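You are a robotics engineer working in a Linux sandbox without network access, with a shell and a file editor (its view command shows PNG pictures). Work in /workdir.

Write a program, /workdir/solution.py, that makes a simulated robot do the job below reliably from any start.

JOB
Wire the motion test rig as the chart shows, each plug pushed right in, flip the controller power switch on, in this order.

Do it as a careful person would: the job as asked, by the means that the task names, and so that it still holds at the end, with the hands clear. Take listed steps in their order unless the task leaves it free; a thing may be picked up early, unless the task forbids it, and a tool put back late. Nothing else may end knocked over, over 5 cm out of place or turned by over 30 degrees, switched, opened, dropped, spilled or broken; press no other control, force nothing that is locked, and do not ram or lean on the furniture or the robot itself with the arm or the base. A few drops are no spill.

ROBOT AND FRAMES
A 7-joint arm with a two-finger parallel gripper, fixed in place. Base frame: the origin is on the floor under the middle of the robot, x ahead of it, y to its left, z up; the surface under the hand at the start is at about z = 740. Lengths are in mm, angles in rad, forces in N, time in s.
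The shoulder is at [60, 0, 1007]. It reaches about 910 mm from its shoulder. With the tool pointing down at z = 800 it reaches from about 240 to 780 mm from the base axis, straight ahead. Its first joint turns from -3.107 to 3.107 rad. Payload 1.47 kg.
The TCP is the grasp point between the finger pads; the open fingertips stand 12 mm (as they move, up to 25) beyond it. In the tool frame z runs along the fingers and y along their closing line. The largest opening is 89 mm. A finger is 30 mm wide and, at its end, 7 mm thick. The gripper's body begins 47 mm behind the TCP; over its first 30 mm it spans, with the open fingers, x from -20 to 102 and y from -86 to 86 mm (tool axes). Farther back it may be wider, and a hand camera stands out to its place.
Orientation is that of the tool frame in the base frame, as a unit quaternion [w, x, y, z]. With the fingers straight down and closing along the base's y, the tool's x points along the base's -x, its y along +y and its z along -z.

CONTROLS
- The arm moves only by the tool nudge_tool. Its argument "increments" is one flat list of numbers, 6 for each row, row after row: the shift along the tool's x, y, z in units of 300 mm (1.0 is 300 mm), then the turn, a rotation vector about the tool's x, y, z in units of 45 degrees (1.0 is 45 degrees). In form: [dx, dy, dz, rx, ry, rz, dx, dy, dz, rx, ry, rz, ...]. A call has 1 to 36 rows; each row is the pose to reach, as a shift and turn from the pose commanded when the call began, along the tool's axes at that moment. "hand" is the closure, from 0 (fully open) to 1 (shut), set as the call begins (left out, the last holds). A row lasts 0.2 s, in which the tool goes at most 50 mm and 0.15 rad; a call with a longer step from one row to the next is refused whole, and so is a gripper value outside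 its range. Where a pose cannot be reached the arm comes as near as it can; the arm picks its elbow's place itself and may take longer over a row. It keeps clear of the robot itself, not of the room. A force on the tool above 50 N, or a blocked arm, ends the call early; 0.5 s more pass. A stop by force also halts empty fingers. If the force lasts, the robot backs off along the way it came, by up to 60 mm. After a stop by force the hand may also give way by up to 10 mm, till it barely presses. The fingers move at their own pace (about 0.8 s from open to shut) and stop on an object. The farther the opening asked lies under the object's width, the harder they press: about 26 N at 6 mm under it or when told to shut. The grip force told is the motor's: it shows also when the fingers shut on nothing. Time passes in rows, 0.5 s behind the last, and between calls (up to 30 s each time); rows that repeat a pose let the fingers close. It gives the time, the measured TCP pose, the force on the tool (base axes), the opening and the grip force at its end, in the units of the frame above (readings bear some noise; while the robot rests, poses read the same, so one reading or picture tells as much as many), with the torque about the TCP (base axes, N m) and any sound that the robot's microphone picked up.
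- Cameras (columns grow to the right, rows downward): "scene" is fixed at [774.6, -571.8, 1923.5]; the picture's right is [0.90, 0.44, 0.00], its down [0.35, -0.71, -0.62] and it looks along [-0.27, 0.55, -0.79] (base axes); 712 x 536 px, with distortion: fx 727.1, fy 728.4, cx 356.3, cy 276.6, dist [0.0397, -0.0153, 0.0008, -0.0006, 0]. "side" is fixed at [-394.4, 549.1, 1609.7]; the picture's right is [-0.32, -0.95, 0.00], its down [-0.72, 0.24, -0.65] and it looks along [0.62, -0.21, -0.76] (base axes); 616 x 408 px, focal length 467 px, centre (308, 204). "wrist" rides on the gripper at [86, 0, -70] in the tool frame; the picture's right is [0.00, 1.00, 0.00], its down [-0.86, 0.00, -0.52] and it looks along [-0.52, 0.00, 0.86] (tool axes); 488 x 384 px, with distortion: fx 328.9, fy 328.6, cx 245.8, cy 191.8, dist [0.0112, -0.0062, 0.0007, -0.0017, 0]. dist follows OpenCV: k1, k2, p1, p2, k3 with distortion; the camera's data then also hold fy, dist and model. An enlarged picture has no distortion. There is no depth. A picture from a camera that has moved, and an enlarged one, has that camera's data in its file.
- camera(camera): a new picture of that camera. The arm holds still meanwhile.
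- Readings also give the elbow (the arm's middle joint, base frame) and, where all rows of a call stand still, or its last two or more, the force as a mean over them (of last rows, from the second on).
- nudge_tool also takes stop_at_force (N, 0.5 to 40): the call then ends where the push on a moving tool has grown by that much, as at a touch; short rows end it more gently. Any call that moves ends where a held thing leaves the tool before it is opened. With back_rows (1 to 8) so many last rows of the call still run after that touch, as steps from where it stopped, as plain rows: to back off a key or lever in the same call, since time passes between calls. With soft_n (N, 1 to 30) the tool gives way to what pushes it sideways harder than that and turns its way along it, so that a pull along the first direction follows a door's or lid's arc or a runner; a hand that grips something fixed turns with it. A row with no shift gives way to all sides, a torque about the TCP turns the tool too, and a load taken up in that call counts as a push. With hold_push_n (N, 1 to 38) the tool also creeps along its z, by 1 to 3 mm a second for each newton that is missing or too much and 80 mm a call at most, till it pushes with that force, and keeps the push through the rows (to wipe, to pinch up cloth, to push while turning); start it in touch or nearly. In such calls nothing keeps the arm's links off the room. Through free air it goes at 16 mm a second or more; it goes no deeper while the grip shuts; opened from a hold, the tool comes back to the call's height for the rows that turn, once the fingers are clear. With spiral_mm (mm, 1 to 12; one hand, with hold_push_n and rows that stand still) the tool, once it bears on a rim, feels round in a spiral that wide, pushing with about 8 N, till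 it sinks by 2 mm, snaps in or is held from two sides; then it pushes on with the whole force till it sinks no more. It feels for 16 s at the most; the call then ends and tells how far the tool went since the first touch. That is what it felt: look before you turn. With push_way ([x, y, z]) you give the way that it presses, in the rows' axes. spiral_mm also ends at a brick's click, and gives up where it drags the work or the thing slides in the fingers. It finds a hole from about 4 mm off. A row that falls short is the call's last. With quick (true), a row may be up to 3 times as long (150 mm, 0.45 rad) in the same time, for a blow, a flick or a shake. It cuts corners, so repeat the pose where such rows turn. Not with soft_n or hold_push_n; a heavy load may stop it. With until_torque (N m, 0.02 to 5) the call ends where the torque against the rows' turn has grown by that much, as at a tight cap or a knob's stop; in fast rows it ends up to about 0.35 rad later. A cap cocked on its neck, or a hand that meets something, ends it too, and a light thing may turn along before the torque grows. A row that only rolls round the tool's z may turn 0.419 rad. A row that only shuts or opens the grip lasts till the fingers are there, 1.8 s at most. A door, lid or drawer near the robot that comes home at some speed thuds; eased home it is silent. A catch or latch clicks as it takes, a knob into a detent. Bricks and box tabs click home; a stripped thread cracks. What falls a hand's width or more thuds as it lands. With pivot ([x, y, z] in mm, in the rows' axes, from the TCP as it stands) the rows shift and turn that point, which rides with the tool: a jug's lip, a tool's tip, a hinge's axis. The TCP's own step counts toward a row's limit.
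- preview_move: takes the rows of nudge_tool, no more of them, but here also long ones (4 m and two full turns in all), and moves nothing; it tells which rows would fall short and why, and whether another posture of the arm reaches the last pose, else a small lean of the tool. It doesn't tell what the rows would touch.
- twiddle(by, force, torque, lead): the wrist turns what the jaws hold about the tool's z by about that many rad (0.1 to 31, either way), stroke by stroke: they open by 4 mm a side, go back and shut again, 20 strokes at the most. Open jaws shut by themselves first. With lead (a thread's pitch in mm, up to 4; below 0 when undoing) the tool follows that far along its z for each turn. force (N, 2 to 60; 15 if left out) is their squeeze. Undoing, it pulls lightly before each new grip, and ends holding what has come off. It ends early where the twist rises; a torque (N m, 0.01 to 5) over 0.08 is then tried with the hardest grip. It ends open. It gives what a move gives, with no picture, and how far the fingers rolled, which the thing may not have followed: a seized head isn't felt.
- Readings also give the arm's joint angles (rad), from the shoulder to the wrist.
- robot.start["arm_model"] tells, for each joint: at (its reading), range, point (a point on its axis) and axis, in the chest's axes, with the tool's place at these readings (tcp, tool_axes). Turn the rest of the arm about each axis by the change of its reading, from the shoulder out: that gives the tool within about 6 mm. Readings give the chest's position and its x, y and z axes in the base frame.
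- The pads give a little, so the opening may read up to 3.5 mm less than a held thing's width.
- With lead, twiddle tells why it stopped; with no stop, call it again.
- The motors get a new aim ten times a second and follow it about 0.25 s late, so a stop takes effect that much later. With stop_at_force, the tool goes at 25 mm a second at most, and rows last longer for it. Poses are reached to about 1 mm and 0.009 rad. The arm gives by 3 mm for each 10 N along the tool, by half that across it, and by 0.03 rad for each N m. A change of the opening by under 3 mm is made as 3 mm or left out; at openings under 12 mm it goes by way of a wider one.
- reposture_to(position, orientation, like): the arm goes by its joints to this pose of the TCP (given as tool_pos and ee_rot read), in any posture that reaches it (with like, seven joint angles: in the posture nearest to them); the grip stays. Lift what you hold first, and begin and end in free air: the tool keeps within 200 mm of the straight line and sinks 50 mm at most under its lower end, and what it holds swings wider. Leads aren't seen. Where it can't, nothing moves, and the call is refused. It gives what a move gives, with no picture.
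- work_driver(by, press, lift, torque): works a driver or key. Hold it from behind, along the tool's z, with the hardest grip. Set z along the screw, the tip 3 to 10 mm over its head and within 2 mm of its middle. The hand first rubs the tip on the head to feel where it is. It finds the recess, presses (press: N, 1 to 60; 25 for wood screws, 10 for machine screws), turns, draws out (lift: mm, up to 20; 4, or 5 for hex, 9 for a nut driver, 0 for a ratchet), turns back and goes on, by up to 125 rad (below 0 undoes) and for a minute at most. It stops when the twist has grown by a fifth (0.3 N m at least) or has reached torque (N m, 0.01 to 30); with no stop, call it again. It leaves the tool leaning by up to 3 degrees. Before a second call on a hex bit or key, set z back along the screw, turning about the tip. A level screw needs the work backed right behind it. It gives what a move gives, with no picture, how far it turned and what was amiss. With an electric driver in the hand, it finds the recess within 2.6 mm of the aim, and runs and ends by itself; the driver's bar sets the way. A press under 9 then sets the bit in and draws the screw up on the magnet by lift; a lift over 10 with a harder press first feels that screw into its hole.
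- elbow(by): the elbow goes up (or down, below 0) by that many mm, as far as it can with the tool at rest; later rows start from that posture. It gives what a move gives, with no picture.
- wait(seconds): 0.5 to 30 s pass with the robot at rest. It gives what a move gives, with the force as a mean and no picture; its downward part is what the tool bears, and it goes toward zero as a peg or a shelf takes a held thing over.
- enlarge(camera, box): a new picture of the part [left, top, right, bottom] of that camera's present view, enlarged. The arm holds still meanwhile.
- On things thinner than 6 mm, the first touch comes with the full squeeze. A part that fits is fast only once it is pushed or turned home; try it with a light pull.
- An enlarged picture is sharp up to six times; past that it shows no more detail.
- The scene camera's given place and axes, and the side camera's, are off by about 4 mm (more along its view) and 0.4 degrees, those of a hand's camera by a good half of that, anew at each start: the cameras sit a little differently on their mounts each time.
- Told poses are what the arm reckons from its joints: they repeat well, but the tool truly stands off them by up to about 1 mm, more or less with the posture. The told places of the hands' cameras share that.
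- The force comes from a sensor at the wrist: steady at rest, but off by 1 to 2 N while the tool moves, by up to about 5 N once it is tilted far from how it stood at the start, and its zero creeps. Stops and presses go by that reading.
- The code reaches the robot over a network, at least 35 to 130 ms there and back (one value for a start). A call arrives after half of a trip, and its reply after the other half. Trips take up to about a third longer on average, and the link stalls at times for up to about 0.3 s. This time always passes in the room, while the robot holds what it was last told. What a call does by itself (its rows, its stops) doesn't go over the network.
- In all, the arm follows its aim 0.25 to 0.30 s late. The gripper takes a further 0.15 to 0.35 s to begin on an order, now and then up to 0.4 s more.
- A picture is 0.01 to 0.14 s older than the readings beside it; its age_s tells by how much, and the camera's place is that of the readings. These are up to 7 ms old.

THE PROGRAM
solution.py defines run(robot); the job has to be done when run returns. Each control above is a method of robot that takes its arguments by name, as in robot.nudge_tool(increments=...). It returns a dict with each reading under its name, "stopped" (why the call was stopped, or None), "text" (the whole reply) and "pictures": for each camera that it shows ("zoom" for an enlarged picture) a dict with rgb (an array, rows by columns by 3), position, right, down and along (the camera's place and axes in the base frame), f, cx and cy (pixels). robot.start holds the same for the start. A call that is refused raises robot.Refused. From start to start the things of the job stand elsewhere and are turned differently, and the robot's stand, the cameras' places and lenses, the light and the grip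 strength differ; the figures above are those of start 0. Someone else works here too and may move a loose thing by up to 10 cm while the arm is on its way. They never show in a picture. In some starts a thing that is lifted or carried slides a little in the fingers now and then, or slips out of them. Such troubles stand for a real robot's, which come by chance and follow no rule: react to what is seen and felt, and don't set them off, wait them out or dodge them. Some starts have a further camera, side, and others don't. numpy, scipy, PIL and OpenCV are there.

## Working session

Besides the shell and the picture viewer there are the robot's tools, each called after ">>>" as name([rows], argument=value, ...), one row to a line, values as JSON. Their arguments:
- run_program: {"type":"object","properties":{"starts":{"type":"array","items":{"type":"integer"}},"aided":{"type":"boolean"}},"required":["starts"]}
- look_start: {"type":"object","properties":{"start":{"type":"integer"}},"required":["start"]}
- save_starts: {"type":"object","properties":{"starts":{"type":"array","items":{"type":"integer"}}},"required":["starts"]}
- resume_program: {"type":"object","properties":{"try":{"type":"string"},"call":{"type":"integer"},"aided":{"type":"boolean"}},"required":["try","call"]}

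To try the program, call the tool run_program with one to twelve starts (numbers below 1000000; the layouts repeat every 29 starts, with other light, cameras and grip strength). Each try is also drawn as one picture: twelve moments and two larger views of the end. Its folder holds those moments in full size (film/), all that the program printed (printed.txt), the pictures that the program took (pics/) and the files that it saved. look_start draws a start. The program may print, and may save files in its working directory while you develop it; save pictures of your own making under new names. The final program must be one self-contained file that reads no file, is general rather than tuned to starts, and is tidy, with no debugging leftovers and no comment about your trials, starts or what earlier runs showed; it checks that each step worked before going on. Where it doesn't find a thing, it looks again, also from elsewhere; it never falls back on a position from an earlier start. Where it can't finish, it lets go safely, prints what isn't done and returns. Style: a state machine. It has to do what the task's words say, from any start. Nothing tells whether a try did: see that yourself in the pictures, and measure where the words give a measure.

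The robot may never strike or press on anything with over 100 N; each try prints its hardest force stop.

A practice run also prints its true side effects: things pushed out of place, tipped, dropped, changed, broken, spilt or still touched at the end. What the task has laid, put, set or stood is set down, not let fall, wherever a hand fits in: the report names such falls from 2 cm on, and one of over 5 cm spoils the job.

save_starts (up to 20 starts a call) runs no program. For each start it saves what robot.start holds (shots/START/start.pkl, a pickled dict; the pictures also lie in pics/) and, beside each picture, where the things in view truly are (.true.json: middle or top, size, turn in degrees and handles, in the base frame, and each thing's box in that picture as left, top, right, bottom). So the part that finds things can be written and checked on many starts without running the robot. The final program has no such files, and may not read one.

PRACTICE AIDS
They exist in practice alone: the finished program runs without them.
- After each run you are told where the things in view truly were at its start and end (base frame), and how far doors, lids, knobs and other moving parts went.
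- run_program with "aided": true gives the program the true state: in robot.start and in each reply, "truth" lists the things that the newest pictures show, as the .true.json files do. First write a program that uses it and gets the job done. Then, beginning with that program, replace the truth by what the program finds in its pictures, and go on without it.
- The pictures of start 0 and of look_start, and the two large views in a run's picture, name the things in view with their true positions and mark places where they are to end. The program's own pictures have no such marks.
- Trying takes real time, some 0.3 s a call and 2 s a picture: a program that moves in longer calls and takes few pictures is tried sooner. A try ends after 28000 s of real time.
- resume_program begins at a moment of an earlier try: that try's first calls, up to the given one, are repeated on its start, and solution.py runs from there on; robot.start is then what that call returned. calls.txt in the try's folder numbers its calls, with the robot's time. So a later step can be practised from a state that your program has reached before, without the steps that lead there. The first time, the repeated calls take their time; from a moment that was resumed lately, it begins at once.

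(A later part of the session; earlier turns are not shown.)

View /workdir/view/a.png

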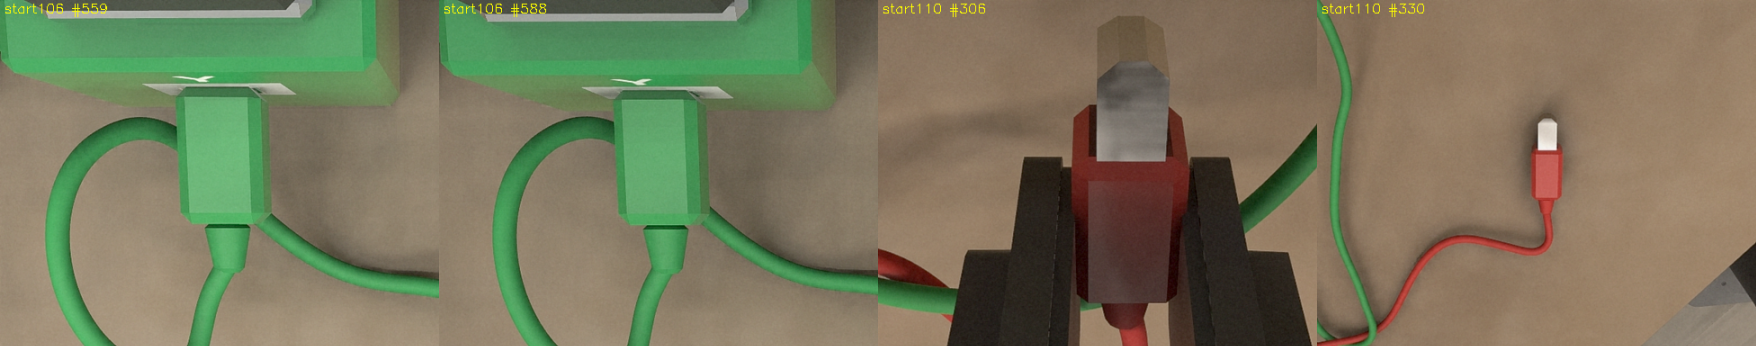

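```bash
cd /workdir; wc -l src/*.py; cat src/00_head.py src/05_job.py src/10_geom.py src/20_arm.py
```

```text
   21 src/00_head.py
   24 src/05_job.py
  153 src/10_geom.py
  147 src/20_arm.py
   94 src/30_vision.py
  133 src/40_rig.py
  203 src/50_plugs.py
  184 src/60_table.py
  281 src/70_plan.py
  420 src/80_job.py
 1660 total
"""Wire the motion test rig as its chart shows, then switch the controller on.

Lengths are in mm, angles in rad, forces in N.  Rig coordinates are (u, v, z):
u runs to the left along the row of sockets, v into the rig, z is the height.
"""
import functools
import itertools
from collections import Counter
from dataclasses import dataclass, field

import cv2
import numpy as np
from scipy import ndimage
from scipy.optimize import least_squares, minimize
from scipy.sparse.csgraph import dijkstra
from scipy.spatial import ConvexHull, distance_matrix
from scipy.spatial.transform import Rotation

UP = np.array([0.0, 0.0, 1.0])
TABLE_Z = 740.0

# The chart: each lead joins a controller socket and a device.  The numbers say
# about where those sockets lie along the rig, measured from the power switch.
CHART = {
    "red": (("controller X", 168), ("X motor", 342)),
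    "green": (("controller Y", 124), ("Y motor", 254)),
    "blue": (("controller FAN", 80), ("fan", -88)),
    "white": (("controller STOP", 36), ("end stop", -163)),
    "yellow": (("controller PROBE", -8), ("bed probe", -233)),
}
SOCKET_COLOUR = {name: colour for colour, ends in CHART.items() for name, _ in ends}
HOUSINGS = {"red": 342, "green": 254, "blue": -88, "purple": -233}
SOCKET_Z = TABLE_Z + 38.0
PLATE_HALF = (12.0, 10.0)


# A plug's own frame: x toward the tip, origin in the middle of the body's front face.
PLUG_WIDTH = {"red": 15.0, "green": 15.0, "blue": 14.0, "white": 14.0, "yellow": 14.0}
TIPS = {    # length, half width, half height
    "red": (14.0, 5.8, 4.0), "green": (14.0, 5.8, 4.0), "blue": (10.0, 2.65, 2.65),
    "white": (15.0, 1.65, 1.65), "yellow": (15.0, 1.65, 1.65)}
SQUARE_TIPPED = ("red", "green")
PLUG_LENGTH, PLUG_HEIGHT, PLUG_CHAMFER, SLEEVE_LENGTH = 24.0, 14.0, 2.0, 8.0
LYING_Z = TABLE_Z + PLUG_HEIGHT / 2


# ---------------------------------------------------------------- geometry

def unit(v):
    v = np.asarray(v, float)
    return v / np.linalg.norm(v)


def wrap(angle):
    return (angle + np.pi) % (2 * np.pi) - np.pi


def level(heading):
    return np.array([np.cos(heading), np.sin(heading), 0.0])


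def turn(axis, angle):
    x, y, z = axis
    k = np.array([[0, -z, y], [z, 0, -x], [-y, x, 0]])
    return np.eye(3) + np.sin(angle) * k + (1 - np.cos(angle)) * k @ k


def rotvec(matrix):
    return Rotation.from_matrix(matrix).as_rotvec()


def at_height(point, z):
    return np.array([point[0], point[1], z], float)


def tool_axes(heading, pitch=0.0, roll=0.0):
    """Fingers down, the camera's side of the hand toward heading.  Pitch swings
    the fingertips forward; roll, about the heading, swings them to the left."""
    ahead, left = level(heading), level(heading + np.pi / 2)
    return turn(ahead, roll) @ turn(left, -pitch) @ np.column_stack([ahead, -left, -UP])


def heading_of(axes):
    return np.arctan2(axes[1, 0], axes[0, 0])


def pose_of(reply):
    w, x, y, z = reply["ee_rot"]
    return np.array(reply["tool_pos"], float), Rotation.from_quat([x, y, z, w]).as_matrix()


class View:
    """A picture with its camera's place, axes and lens."""

    def __init__(self, data):
        self.rgb = np.ascontiguousarray(data["rgb"], np.uint8)
        self.origin = np.array(data["position"], float)
        self.axes = np.array([unit(data[k]) for k in ("right", "down", "along")])
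        self.focal = np.array([data["f"], data.get("fy", data["f"])], float)
        self.centre = np.array([data["cx"], data["cy"]], float)
        self.dist = np.array(data.get("dist", np.zeros(5)), float)
        self.size = np.array(self.rgb.shape[1::-1])

    def _distort(self, n):
        k1, k2, p1, p2, k3 = self.dist[:5]
        x, y = n[..., 0], n[..., 1]
        r2 = np.minimum(x * x + y * y, 2.0)
        gain = 1 + r2 * (k1 + r2 * (k2 + r2 * k3))
        return np.stack([x * gain + 2 * p1 * x * y + p2 * (r2 + 2 * x * x),
                         y * gain + p1 * (r2 + 2 * y * y) + 2 * p2 * x * y], -1)

    def project(self, points):
        """Pixel coordinates in which whole numbers are the pixels' middles."""
        c = (np.asarray(points, float) - self.origin) @ self.axes.T
        n = c[..., :2] / np.maximum(c[..., 2:], 1.0)
        return (self._distort(n) if self.dist.any() else n) * self.focal + self.centre - 0.5

    def rays(self, pixels):
        seen = (np.asarray(pixels, float) + 0.5 - self.centre) / self.focal
        n = seen.copy()
        for _ in range(5):
            n += seen - self._distort(n)
        return n @ self.axes[:2] + self.axes[2]

    def on_level(self, pixels, z):
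        rays = self.rays(pixels)
        return self.origin + rays * (z - self.origin[2]) / np.minimum(rays[..., 2:], -1e-3)

    def shows(self, points, border=0):
        px = self.project(points)
        return ((px >= border) & (px <= self.size - 1 - border)).all(-1)

    def pixel_rays(self):
        return self.rays(np.stack(np.meshgrid(*map(np.arange, self.size)), -1))

    def sample(self, image, points):
        """The image's values at the projections of a 2-D array of points."""
        px = self.project(points).astype(np.float32)
        return cv2.remap(image, px[..., 0], px[..., 1], cv2.INTER_LINEAR, borderValue=0)


class Kinematics:
    """The arm's joints, from the model told at the start."""

    def __init__(self, start):
        model, chest = start["arm_model"], np.array(start["chest position"])
        axes = np.array(start["chest axes"], float)
        self.rest = np.array(model["at"])
        self.limits = np.array(model["range"])
        self.points = np.array(model["point"]) @ axes + chest
        self.axes = np.array([unit(a) for a in model["axis"]]) @ axes
        self.tcp = np.array(model["tcp"]) @ axes + chest
        self.tool = (np.array(model["tool_axes"]) @ axes).T
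        self.shoulder = self.points[1]

    def forward(self, joints):
        rot, shift, points, axes = np.eye(3), np.zeros(3), [], []
        for point, axis, angle in zip(self.points, self.axes, joints - self.rest):
            points.append(rot @ point + shift)
            axes.append(rot @ axis)
            step = turn(axis, angle)
            shift = shift + rot @ (point - step @ point)
            rot = rot @ step
        return rot @ self.tcp + shift, rot @ self.tool, np.array(points), np.array(axes)

    def solve(self, position, axes, guess, margin=0.08):
        """Joint angles near guess for this pose, or None."""
        low, high = self.limits[:, 0] + margin, self.limits[:, 1] - margin
        low[3] = 0.6    # keeps the elbow bent
        joints = np.clip(guess, low, high)
        for _ in range(40):
            tcp, tool, points, spins = self.forward(joints)
            error = np.r_[position - tcp, 300 * rotvec(axes @ tool.T)]
            if np.linalg.norm(error) < 0.3:
                return joints
            jacobian = np.vstack([np.cross(spins, tcp - points).T, 300 * spins.T])
            free = np.ones(7, bool)
            for _ in range(3):
                j = jacobian * free
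                step = j.T @ np.linalg.solve(j @ j.T + 25 * np.eye(6), error)
                stuck = ((joints <= low) & (step < 0)) | ((joints >= high) & (step > 0))
                if not stuck.any():
                    break
                free &= ~stuck
            joints = np.clip(joints + step * min(1, 0.3 / (np.abs(step).max() + 1e-9)), low, high)
        return None

    def azimuth(self, position):
        return np.arctan2(position[1] - self.shoulder[1], position[0] - self.shoulder[0])

    def spin(self, position, axes):
        """The last joint's angle for this pose with the elbow straight up."""
        return wrap(self.azimuth(position) - heading_of(axes))

    def posture(self, position, axes):
        """An elbow-up posture for this pose, or None."""
        guess = np.array([self.azimuth(position), 0.4, 0, 1.7, 0, 0.9, self.spin(position, axes)])
        return self.solve(position, axes, guess)

# --------------------------------------------------------------------- arm

FULL_OPENING = 89.0
CAMERA_AT = np.array([86.0, 0.0, -70.0])    # tool frame
MAX_ROWS = 36
TRAVEL_Z = TABLE_Z + 165.0    # the fingers pass over the whole rig


class Arm:
    """Moves in base coordinates, and pictures from the hand's camera."""

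    def __init__(self, robot):
        self.robot = robot
        self.kin = Kinematics(robot.start)
        self.reply = robot.start
        self.position, self.axes = pose_of(robot.start)    # as commanded
        self.snaps = 0    # how many have been heard
        self.mount = np.zeros(6)    # the camera's shift and turn on its mount, tool frame
        self.lens = View(robot.start["pictures"]["wrist"])

    @property
    def joints(self):
        return np.array(self.reply["joint angles"], float)

    @property
    def opening(self):
        return self.reply["gripper_width"]

    @property
    def force(self):
        return np.array(self.reply["ft_force"], float)

    def measured(self):
        return pose_of(self.reply)

    def resync(self):
        self.position, self.axes = self.measured()

    def send(self, poses, **options):
        """One call through these poses; True unless it was stopped."""
        rows = [np.r_[(p - self.position) @ self.axes / 300, rotvec(self.axes.T @ a) / (np.pi / 4)]
                for p, a in poses]
        self.reply = self.robot.nudge_tool(increments=np.ravel(rows).tolist(), **options)
        self.snaps += "snap" in self.reply["text"].partition("heard")[2].split("\n")[0]
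        if self.reply["stopped"]:
            self.resync()
            return False
        self.position, self.axes = poses[-1]
        return True

    def follow(self, path, step=48.0, swing=0.14, **options):
        """Straight lines through the poses of path; True unless stopped."""
        poses, (p0, a0) = [], (self.position, self.axes)
        for p1, a1 in path:
            spin = rotvec(a0.T @ a1)
            count = int(max(np.linalg.norm(p1 - p0) / step, np.linalg.norm(spin) / swing)) + 1
            poses += [(p0 + (p1 - p0) * k, a0 @ Rotation.from_rotvec(spin * k).as_matrix())
                      for k in np.arange(1, count + 1) / count]
            p0, a0 = p1, a1
        return all(self.send(poses[i:i + MAX_ROWS], **options) for i in range(0, len(poses), MAX_ROWS))

    def move(self, position, axes=None, **options):
        return self.follow([(np.array(position, float), self.axes if axes is None else axes)], **options)

    def arc(self, position, axes):
        """Poses on the straight line to this one, turning the way round that
        keeps the last joint within its range."""
        kin, start = self.kin, self.position
        spin = self.joints[6] + wrap(kin.spin(start, self.axes) - self.joints[6])
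        angle = wrap(kin.azimuth(position) - kin.azimuth(start)) + spin - kin.spin(position, axes)
        lean = rotvec(self.axes.T @ turn(UP, -angle) @ axes)
        return [(start + (position - start) * k,
                 turn(UP, angle * k) @ self.axes @ Rotation.from_rotvec(lean * k).as_matrix())
                for k in np.linspace(0, 1, int(abs(angle)) + 2)[1:]]

    def travel(self, position, axes):
        """Take the empty hand over the rig's top to this pose."""
        if self.position[2] < TRAVEL_Z - 1 and not self.move(at_height(self.position, TRAVEL_Z), step=25):
            return False
        above = at_height(position, max(position[2], TRAVEL_Z))
        return self.follow(self.arc(above, axes) + [(position, axes)]) and self.raise_elbow() and self.settle(3.0)

    def raise_elbow(self):
        """An elbow that is left to one side takes the first joint to its end."""
        if abs(np.sin(self.joints[1]) * np.sin(self.joints[2])) > 0.12:
            self.reply = self.robot.elbow(by=200)
        return not self.reply["stopped"]

    def settle(self, within=0.6):
        """In free air, take out what the tool stands off the commanded pose."""
        goal = self.position, self.axes
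        for attempt in range(4):
            position, axes = self.measured()
            off = np.linalg.norm(goal[0] - position), np.linalg.norm(rotvec(axes.T @ goal[1]))
            if off[0] < within and off[1] < 0.02 * within:
                return True
            self.resync()
            if attempt == 3 or off[0] > 15 or off[1] > 0.12:
                break
            if not self.move(*goal):
                return False
        return off[0] < 2.0 and off[1] < 0.03

    def press(self, way, force, rows, **options):
        """Push along way with this force for so many rows."""
        way = (way @ self.axes).tolist()
        self.send([(self.position, self.axes)] * rows, hold_push_n=force, push_way=way, **options)
        self.resync()

    def set_opening(self, width):
        return self.send([(self.position, self.axes)], hand=float(np.clip(1 - width / FULL_OPENING, 0, 1)))

    def reposture(self, position, axes, joints):
        x, y, z, w = Rotation.from_matrix(axes).as_quat().tolist()
        try:
            self.reply = self.robot.reposture_to(position=position.tolist(), orientation=[w, x, y, z],
                                                 like=joints.tolist())
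        except self.robot.Refused:
            return False
        self.resync()
        return not self.reply["stopped"]

    def remount(self, view):
        axes = view.tool[1]
        view.origin = view.origin + axes @ self.mount[:3]
        view.axes = view.axes @ Rotation.from_rotvec(axes @ self.mount[3:]).as_matrix().T
        return view

    def _view(self, picture):
        view = View(picture)
        view.tool, view.opening = self.measured(), self.opening
        return self.remount(view)

    def look(self):
        return self._view(self.robot.camera(camera="wrist")["pictures"]["wrist"])

    def look_closely(self, point, zoom):
        """An enlarged picture around a point."""
        position, axes = self.measured()
        start_position, start_axes = pose_of(self.robot.start)
        middle = self.lens.project(start_position + start_axes @ ((point - position) @ axes))
        half = self.lens.size / (2 * zoom)
        middle = np.clip(middle, half, self.lens.size - half)
        box = [int(round(v)) for v in np.r_[middle - half, middle + half]]
        return self._view(self.robot.enlarge(camera="wrist", box=box)["pictures"]["zoom"])
```

```bash
cd /workdir; cat src/80_job.py
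```

```text
# ----------------------------------------------------------- state machine

SURVEY_Z = TABLE_Z + 360.0
MAX_PICKS, MAX_FAILURES = 36, 7


class Job:
    """Each state is a method that returns the next state, or None at the end."""

    def __init__(self, robot):
        self.robot, self.arm = robot, Arm(robot)
        self.kin = self.arm.kin
        self.rig = self.table = None
        self.filled = []            # sockets with their plug pushed home
        self.tries = Counter()      # of each step
        self.failures = Counter()   # at each socket
        self.mirages = []           # places where a closer look showed no plug
        self.slides = {socket: [] for socket in SOCKET_COLOUR}    # those made for each socket's plug
        self.missed = set()         # sockets whose plug got away from the fingers where it lies
        self.misfits = [np.zeros(3)]    # of the sockets as felt, against the rig as now reckoned
        self.socket = self.plug = self.grasp = self.hold = None
        self.switched = False

    def again(self, step, limit):
        self.tries[step] += 1
        return self.tries[step] <= limit

    @property
    def ahead(self):
        return level(self.rig.heading)

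    def reach_upright(self, position, axes):
        """Travel high up to this pose, arriving with the elbow upright."""
        arm, joints = self.arm, self.kin.posture(position, axes)
        if joints is not None and abs(arm.joints[2]) > 1.3:
            if arm.position[2] < SURVEY_Z - 40:
                arm.travel(at_height(arm.position, TRAVEL_Z), arm.axes)
                arm.travel(position, axes)
            arm.reposture(position, axes, joints)
        return arm.travel(position, axes)

    def overview(self, places):
        """Pictures of the table in front of the rig, from these places (u, v)."""
        views, axes = [], tool_axes(self.rig.heading, 0.35)
        for u, v in places:
            go = self.reach_upright if abs(u) < 150 else self.arm.travel
            go(self.rig.world([u, v, SURVEY_Z]), axes)
            views.append(self.arm.look())
        return views

    # ------------------------------------------------------------- the rig

    def find_rig(self):
        views = [View(picture) for picture in self.robot.start["pictures"].values()]
        self.rig = locate_rig(views)
        for azimuth in self.kin.azimuth(self.arm.position) + np.array([0, 0.6, 1.2, -0.6, -1.2]):
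            if self.rig is None:
                self.arm.travel(at_height(self.kin.shoulder + 400 * level(azimuth), SURVEY_Z), tool_axes(azimuth, 0.7))
                views.append(self.arm.look())
                self.rig = locate_rig(views)
        return self.finish if self.rig is None else self.measure_sockets

    def measure_sockets(self):
        arm, rough = self.arm, self.rig
        arm.set_opening(FULL_OPENING)
        views = self.overview([(50, -165), (-200, -165)])
        for u in np.array([-170, -20, 130, 280]) + 35 * self.tries["sockets"]:
            position = rough.world([u, -120, TRAVEL_Z])
            facing = rough.heading + min(0, wrap(self.kin.azimuth(position) - 0.15 - rough.heading))
            arm.travel(position, tool_axes(facing + np.pi, -0.15))
            views.append(arm.look())
        if not arm.mount.any():
            arm.mount = fit_mount(views)
            views = [arm.remount(view) for view in views]
        rig = measure_rig(views[2:], rough)
        if rig is not None:
            rig.sockets = {**rough.sockets, **rig.sockets}
            self.rig = rig
        if len(self.rig.sockets) == len(SOCKET_COLOUR):
            return self.survey
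        return self.measure_sockets if self.again("sockets", 3) else self.finish

    # ---------------------------------------------------------- the choice

    def survey(self):
        if len(self.filled) == len(SOCKET_COLOUR):
            return self.inspect
        if not self.again("pick", MAX_PICKS):
            return self.finish
        self.arm.travel(at_height(self.arm.position, max(self.arm.position[2], TRAVEL_Z)), self.arm.axes)
        self.arm.set_opening(FULL_OPENING)
        places = [(-290, -140), (50, -165), (390, -135)]
        if self.rig.local(self.arm.position)[0] > 50:
            places.reverse()
        self.table = Table(self.overview(places), self.rig, self.filled, self.mirages)
        return self.choose

    def choose(self):
        pairs, options = pairings(self.table), []
        forecast = Forecast(self.table, pairs)
        for plug, socket in pairs:
            if self.failures[socket] < MAX_FAILURES:
                grasp = self.way_to_take(plug, socket)
                cost = (1.5 if grasp is None else 0.15 * grasp.cost) + 1.5 * self.failures[socket]
                options.append((cost + forecast.cost(socket, forecast.filled), socket, plug))
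        if not options:
            return self.survey if self.again("survey", 3) else self.finish
        _, self.socket, self.plug = min(options, key=lambda option: option[0])
        return self.aim

    def way_to_take(self, plug, socket):
        if plug.score < 0.8:
            return None
        return plan_grasp(self.kin, self.table, plug, socket, boldness=len(self.slides[socket]) % 4,
                          max_roll=0.2 if socket in self.missed else 0.45)

    def failed(self):
        self.failures[self.socket] += 1
        return self.survey

    def hover(self, plug):
        """Put the camera over a plug."""
        for pitch in (0.0, 0.2, 0.4):
            position = at_height(plug.middle - level(plug.heading) * (10 + 150 * pitch), TRAVEL_Z)
            axes = tool_axes(plug.heading, pitch)
            if self.kin.posture(position, axes) is not None:
                return self.arm.travel(position, axes)
        azimuth = self.kin.azimuth(plug.middle)
        return self.arm.travel(at_height(plug.middle - 150 * level(azimuth), TRAVEL_Z), tool_axes(azimuth, 0.7))

    def aim(self):
        """Look at the chosen plug from close by, and settle how to take it."""
        for look in range(3):
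            guess = self.plug
            if not self.hover(guess):
                break
            view = self.arm.look_closely(guess.middle, 1.7) if guess.score else self.arm.look()
            near = Table([view], self.rig, self.filled)
            plug = min(near.plugs_of(guess.colour), key=lambda p: np.linalg.norm(p.middle - guess.middle), default=None)
            moved = np.inf if plug is None else np.linalg.norm(plug.middle - guess.middle)
            if moved > 120 and not look:
                gone = guess.score > 0.95 and all(np.linalg.norm(guess.middle - place) > 15 for place in self.mirages)
                self.mirages.append(guess.middle)
                return self.failed() if gone else self.slide
            if look and (moved > 25 or plug.score < min(guess.score, 0.8)):
                break
            near.fill_in(self.table, view, without=guess)
            self.table, self.plug = near, plug
            if plug.score > 0.8 and guess.score and moved < 25 and abs(wrap(plug.heading - guess.heading)) < 0.6:
                self.grasp = self.way_to_take(plug, self.socket)
                return self.slide if self.grasp is None else self.grip
        return self.slide

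    # ------------------------------------------------------------ handling

    def approach(self, grasp):
        """Bring the fingers to just over their place; True if they got there."""
        arm, position = self.arm, grasp.position
        arm.set_opening(grasp.opening)
        return (arm.travel(position + grasp.upward * (TRAVEL_Z - position[2]), grasp.axes)
                and arm.move(position + 24 * grasp.upward, step=12, stop_at_force=8) and arm.settle())

    def descend(self, grasp):
        """Bring the open fingers down round a plug; True if they got there."""
        arm, position = self.arm, grasp.position
        if not self.approach(grasp):
            return False
        if not arm.move(position, step=4, stop_at_force=3.5):
            arm.move(arm.position + 0.6 * grasp.upward)
        return (arm.position - position) @ grasp.upward < max(1.5, 6.5 - grasp.lift)

    def withdraw(self, upward=UP):
        self.arm.move(self.arm.position + 25 * upward, step=8)
        self.arm.move(self.arm.position + upward * (TRAVEL_Z - self.arm.position[2]), step=25)

    def holding(self):
        return -2.5 < self.arm.opening - PLUG_WIDTH[self.plug.colour] < 4.0

    def shut_on(self, grasp):
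        """Shut the fingers.  A rolled hand can sink further once they are nearly shut."""
        if abs(grasp.roll) > 0.15:
            nearly = PLUG_WIDTH[self.plug.colour] + 3
            room = (grasp.opening - nearly) / 2 * np.tan(abs(grasp.roll)) + 1
            self.arm.set_opening(nearly)
            if not self.arm.move(self.arm.position - room * grasp.upward, step=1.5, stop_at_force=3):
                self.arm.move(self.arm.position + 0.6 * grasp.upward)
        self.arm.set_opening(0)

    def grip(self):
        arm, grasp = self.arm, self.grasp
        if self.descend(grasp):
            self.shut_on(grasp)
            if self.holding():
                self.hold = hold_of(grasp, arm.measured()[0])
                return self.lift
            missed = arm.opening < 8
            arm.set_opening(grasp.opening)
            if missed:
                self.missed.add(self.socket)
                self.withdraw(grasp.upward)
                return self.failed()
        self.withdraw(grasp.upward)
        return self.slide

    def held_face(self):
        return self.arm.position + self.arm.axes @ self.hold.face

    @property
    def pull(self):
        """How hard the held plug's cord may be drawn: harder each time it has caught."""
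        return min(7 + 4 * self.tries["caught", self.socket], 19)

    def lift(self):
        """Raise the plug and bring it clear of the rig, with the hand upright."""
        face, heading = self.held_face() + 14 * self.grasp.upward, self.plug.heading
        u, v, _ = self.rig.local(face)
        clear = self.rig.world([u, min(v, CARRY_V), TABLE_Z + 28])
        path = [(self.arm.position + 14 * self.grasp.upward, self.arm.axes), self.hold.pose(clear, heading)]
        if not self.arm.follow(path, step=10, stop_at_force=self.pull) or not self.holding():
            return self.let_go
        return self.carry if can_insert(self.kin, self.rig, self.socket, self.hold) else self.lay_aside

    def carry(self):
        arm, rig = self.arm, self.rig
        u = rig.u_of(self.socket)
        raised = arm.position + UP * (CARRY_Z - self.held_face()[2])
        if not (arm.move(raised, step=10, stop_at_force=self.pull)
                and arm.follow(arm.arc(*self.hold.pose(rig.world([u, CARRY_V, CARRY_Z]), rig.heading))
                               + [self.hold.pose(rig.world([u, -55, CARRY_Z]), rig.heading)],
                               step=15, swing=0.1, stop_at_force=self.pull)):
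            return self.let_go
        self.tries["push"] = 0
        return self.check_hold

    def see_hold(self):
        """Update how the plug sits in the hand; False if it does not show there."""
        view = self.arm.look_closely(self.held_face() - 4 * self.arm.axes[:, 0], 3.0)
        hold, plainness = fit_held(view, self.plug.colour, self.hold)
        if plainness < (0.45 if abs(hold.pitch - self.hold.pitch) < 0.1 else 0.55):
            return False
        self.hold = Hold(hold.face, hold.pitch if abs(hold.pitch - self.hold.pitch) > 0.03 else self.hold.pitch,
                         hold.roll if abs(hold.roll) > 0.04 and self.plug.colour in SQUARE_TIPPED else 0.0)
        return True

    def check_hold(self):
        if not self.holding():
            return self.let_go
        self.plug = Plug(self.plug.colour, at_height(self.held_face(), LYING_Z), self.rig.heading)
        if self.see_hold() and can_insert(self.kin, self.rig, self.socket, self.hold):
            return self.insert
        self.failures[self.socket] += 1
        return self.lay_aside

    def push_home(self):
        """Press along the socket's axis, giving way sideways, and ease off again."""
        self.arm.press(self.ahead, 38, 11, soft_n=3)
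        self.arm.press(self.ahead, 2, 7, soft_n=3)

    def gap(self):
        return (self.rig.sockets[self.socket] - self.held_face()) @ self.ahead

    def insert(self):
        """Push the plug in till it is heard to snap; after a miss, feel round for the hole."""
        arm, tip, snaps = self.arm, TIPS[self.plug.colour][0], self.arm.snaps
        aside = (0, 0, 2, -2)[self.tries["push"]] * self.rig.axes[0]
        home, axes = self.hold.pose(self.rig.sockets[self.socket] + aside, self.rig.heading)
        before = home - (tip + 7) * self.ahead
        if (arm.follow([(before - 6 * self.ahead + 10 * UP, axes), (before, axes)], step=8, stop_at_force=self.pull)
                and arm.settle() and self.holding()):
            arm.move(home, step=2, stop_at_force=4)
            if self.tries["push"]:
                arm.press(self.ahead, 34, 3, spiral_mm=5)
            if not self.tries["push"] or (arm.snaps == snaps and self.gap() < tip - 2):
                self.push_home()
            if arm.snaps > snaps:
                self.learn_rig()
                return self.release
        return self.back_off

    def back_off(self):
        """Draw the plug back from a socket that it did not snap into."""
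        arm, rig = self.arm, self.rig
        arm.move(arm.position - max(25 - self.gap(), 3) * self.ahead, step=5, stop_at_force=38)
        if arm.opening < 9:
            return self.release    # it stayed in the socket: the inspection will tell how far
        if not arm.move(*self.hold.pose(rig.world([rig.u_of(self.socket), -55, CARRY_Z]), rig.heading),
                        step=8, stop_at_force=8):
            return self.let_go
        if self.again("push", 3):
            return self.check_hold
        self.failures[self.socket] += 1
        return self.lay_aside

    def learn_rig(self):
        """Shift the rig to where its sockets have been felt to be."""
        self.misfits.append(at_height(self.held_face() - self.rig.sockets[self.socket], 0))
        shift = np.median(self.misfits, 0)
        self.rig, self.misfits = self.rig.shifted(shift), [misfit - shift for misfit in self.misfits]

    def release(self):
        self.arm.set_opening(24)
        self.withdraw()
        self.filled.append(self.socket)
        print(f"{self.plug.colour} plug is in {self.socket}")
        return self.survey

    # ------------------------------------------------------------ recovery

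    def put_down(self):
        """Lower the hand till the plug or the fingers meet the table, and open."""
        arm = self.arm
        if arm.opening > 8:
            drop = (arm.position + hand_points(26) @ arm.axes.T)[:, 2].min() - TABLE_Z - 1
            arm.move(arm.position - UP * drop, step=4, stop_at_force=3.5)
        arm.set_opening(26)
        self.withdraw()

    def let_go(self):
        """The plug slipped out or its cord is caught."""
        self.tries["caught", self.socket] += self.holding()
        self.put_down()
        return self.failed()

    def lay_aside(self):
        """Lay the held plug where it can be taken better."""
        arm = self.arm
        spot = free_spot(self.kin, self.table, self.plug, self.hold, self.socket)
        over = at_height(spot.face, self.held_face()[2])
        arm.follow(arm.arc(*self.hold.pose(over, spot.heading)), step=15, swing=0.1, stop_at_force=7)
        self.put_down()
        return self.survey

    def slide(self):
        """Bear on a plug that cannot be taken, or on its cord, and slide it out into the open."""
        arm, plan = self.arm, plan_slide(self.kin, self.table, self.plug, self.socket, self.slides[self.socket])
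        if plan is None:
            return self.failed()
        self.slides[self.socket].append(plan)
        self.missed.discard(self.socket)
        press, shift = plan
        if not self.approach(press) or arm.move(press.position, step=2, stop_at_force=2.5):
            self.withdraw()
            return self.failed()
        arm.move(arm.position - 2.2 * UP)
        arm.move(arm.position + shift, step=3.7, stop_at_force=6)
        self.withdraw()
        self.failures[self.socket] += 0.3
        return self.survey

    # ------------------------------------------------------------- the end

    def inspect(self):
        """See from above that every plug still sits as far in as the others."""
        arm, rig, gaps = self.arm, self.rig, {}
        arm.set_opening(26)
        for socket in sorted(self.filled, key=rig.u_of):
            if abs(rig.local(arm.position) - [rig.u_of(socket), -82, TRAVEL_Z]).max() > 50:
                arm.travel(rig.world([rig.u_of(socket) + 40, -82, TRAVEL_Z]), tool_axes(rig.heading, 0.35))
            gaps[socket] = gap_at_socket(arm.look_closely(rig.sockets[socket] - 18 * self.ahead, 4.0), rig, socket)
        self.filled = [socket for socket in self.filled if gaps[socket] is not None]
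        if len(self.filled) < len(SOCKET_COLOUR):
            return self.survey
        self.socket = max(gaps, key=gaps.get)
        gap = gaps[self.socket] - np.median(list(gaps.values()))
        if gap < 1.5:
            return self.flip_switch
        self.plug = Plug(SOCKET_COLOUR[self.socket], rig.sockets[self.socket] - gap * self.ahead, rig.heading)
        if self.again("reseat", 3):
            return self.reseat
        self.filled.remove(self.socket)
        return self.finish

    def reseat(self):
        """Take a plug that stands out of its socket and push it home."""
        arm = self.arm
        grasp = Grasp(self.plug, 0.22, 0.0, 24, 6, SOCKET_Z - TABLE_Z - 8)
        if self.descend(grasp):
            arm.set_opening(0)
            if self.holding():
                self.push_home()
            arm.set_opening(24)
        self.withdraw()
        return self.inspect

    def flip_switch(self):
        """Push the lever over with a finger's inner face, then feel that it stays there."""
        arm, rig = self.arm, self.rig

        def place(v, height=101):
            return rig.world([0, v, TABLE_Z + height])

        arm.travel(at_height(arm.position, TRAVEL_Z), arm.axes)
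        arm.set_opening(44)
        if (arm.travel(place(25, TRAVEL_Z - TABLE_Z), tool_axes(rig.heading - np.pi / 2))
                and arm.move(place(25), step=10, stop_at_force=5)):
            arm.move(place(53), step=2, stop_at_force=38)
            arm.move(place(38), step=5)
            touched = not arm.move(place(60), step=1.5, stop_at_force=3)
            self.switched = touched and rig.local(arm.position)[1] > 49
            arm.move(place(40), step=5)
        self.withdraw()
        return self.flip_switch if not self.switched and self.again("switch", 2) else self.finish

    def finish(self):
        if self.rig is not None:
            self.arm.travel(self.rig.world([50, -165, SURVEY_Z - 100]), tool_axes(self.rig.heading, 0.35))
        for socket, colour in SOCKET_COLOUR.items():
            if socket not in self.filled:
                print(f"not done: {colour} plug into {socket}")
        print("the controller is switched on" if self.switched else "not done: power switch")
        return None


def run(robot):
    job = Job(robot)
    state = job.find_rig
    while state is not None:
        state = state()
```

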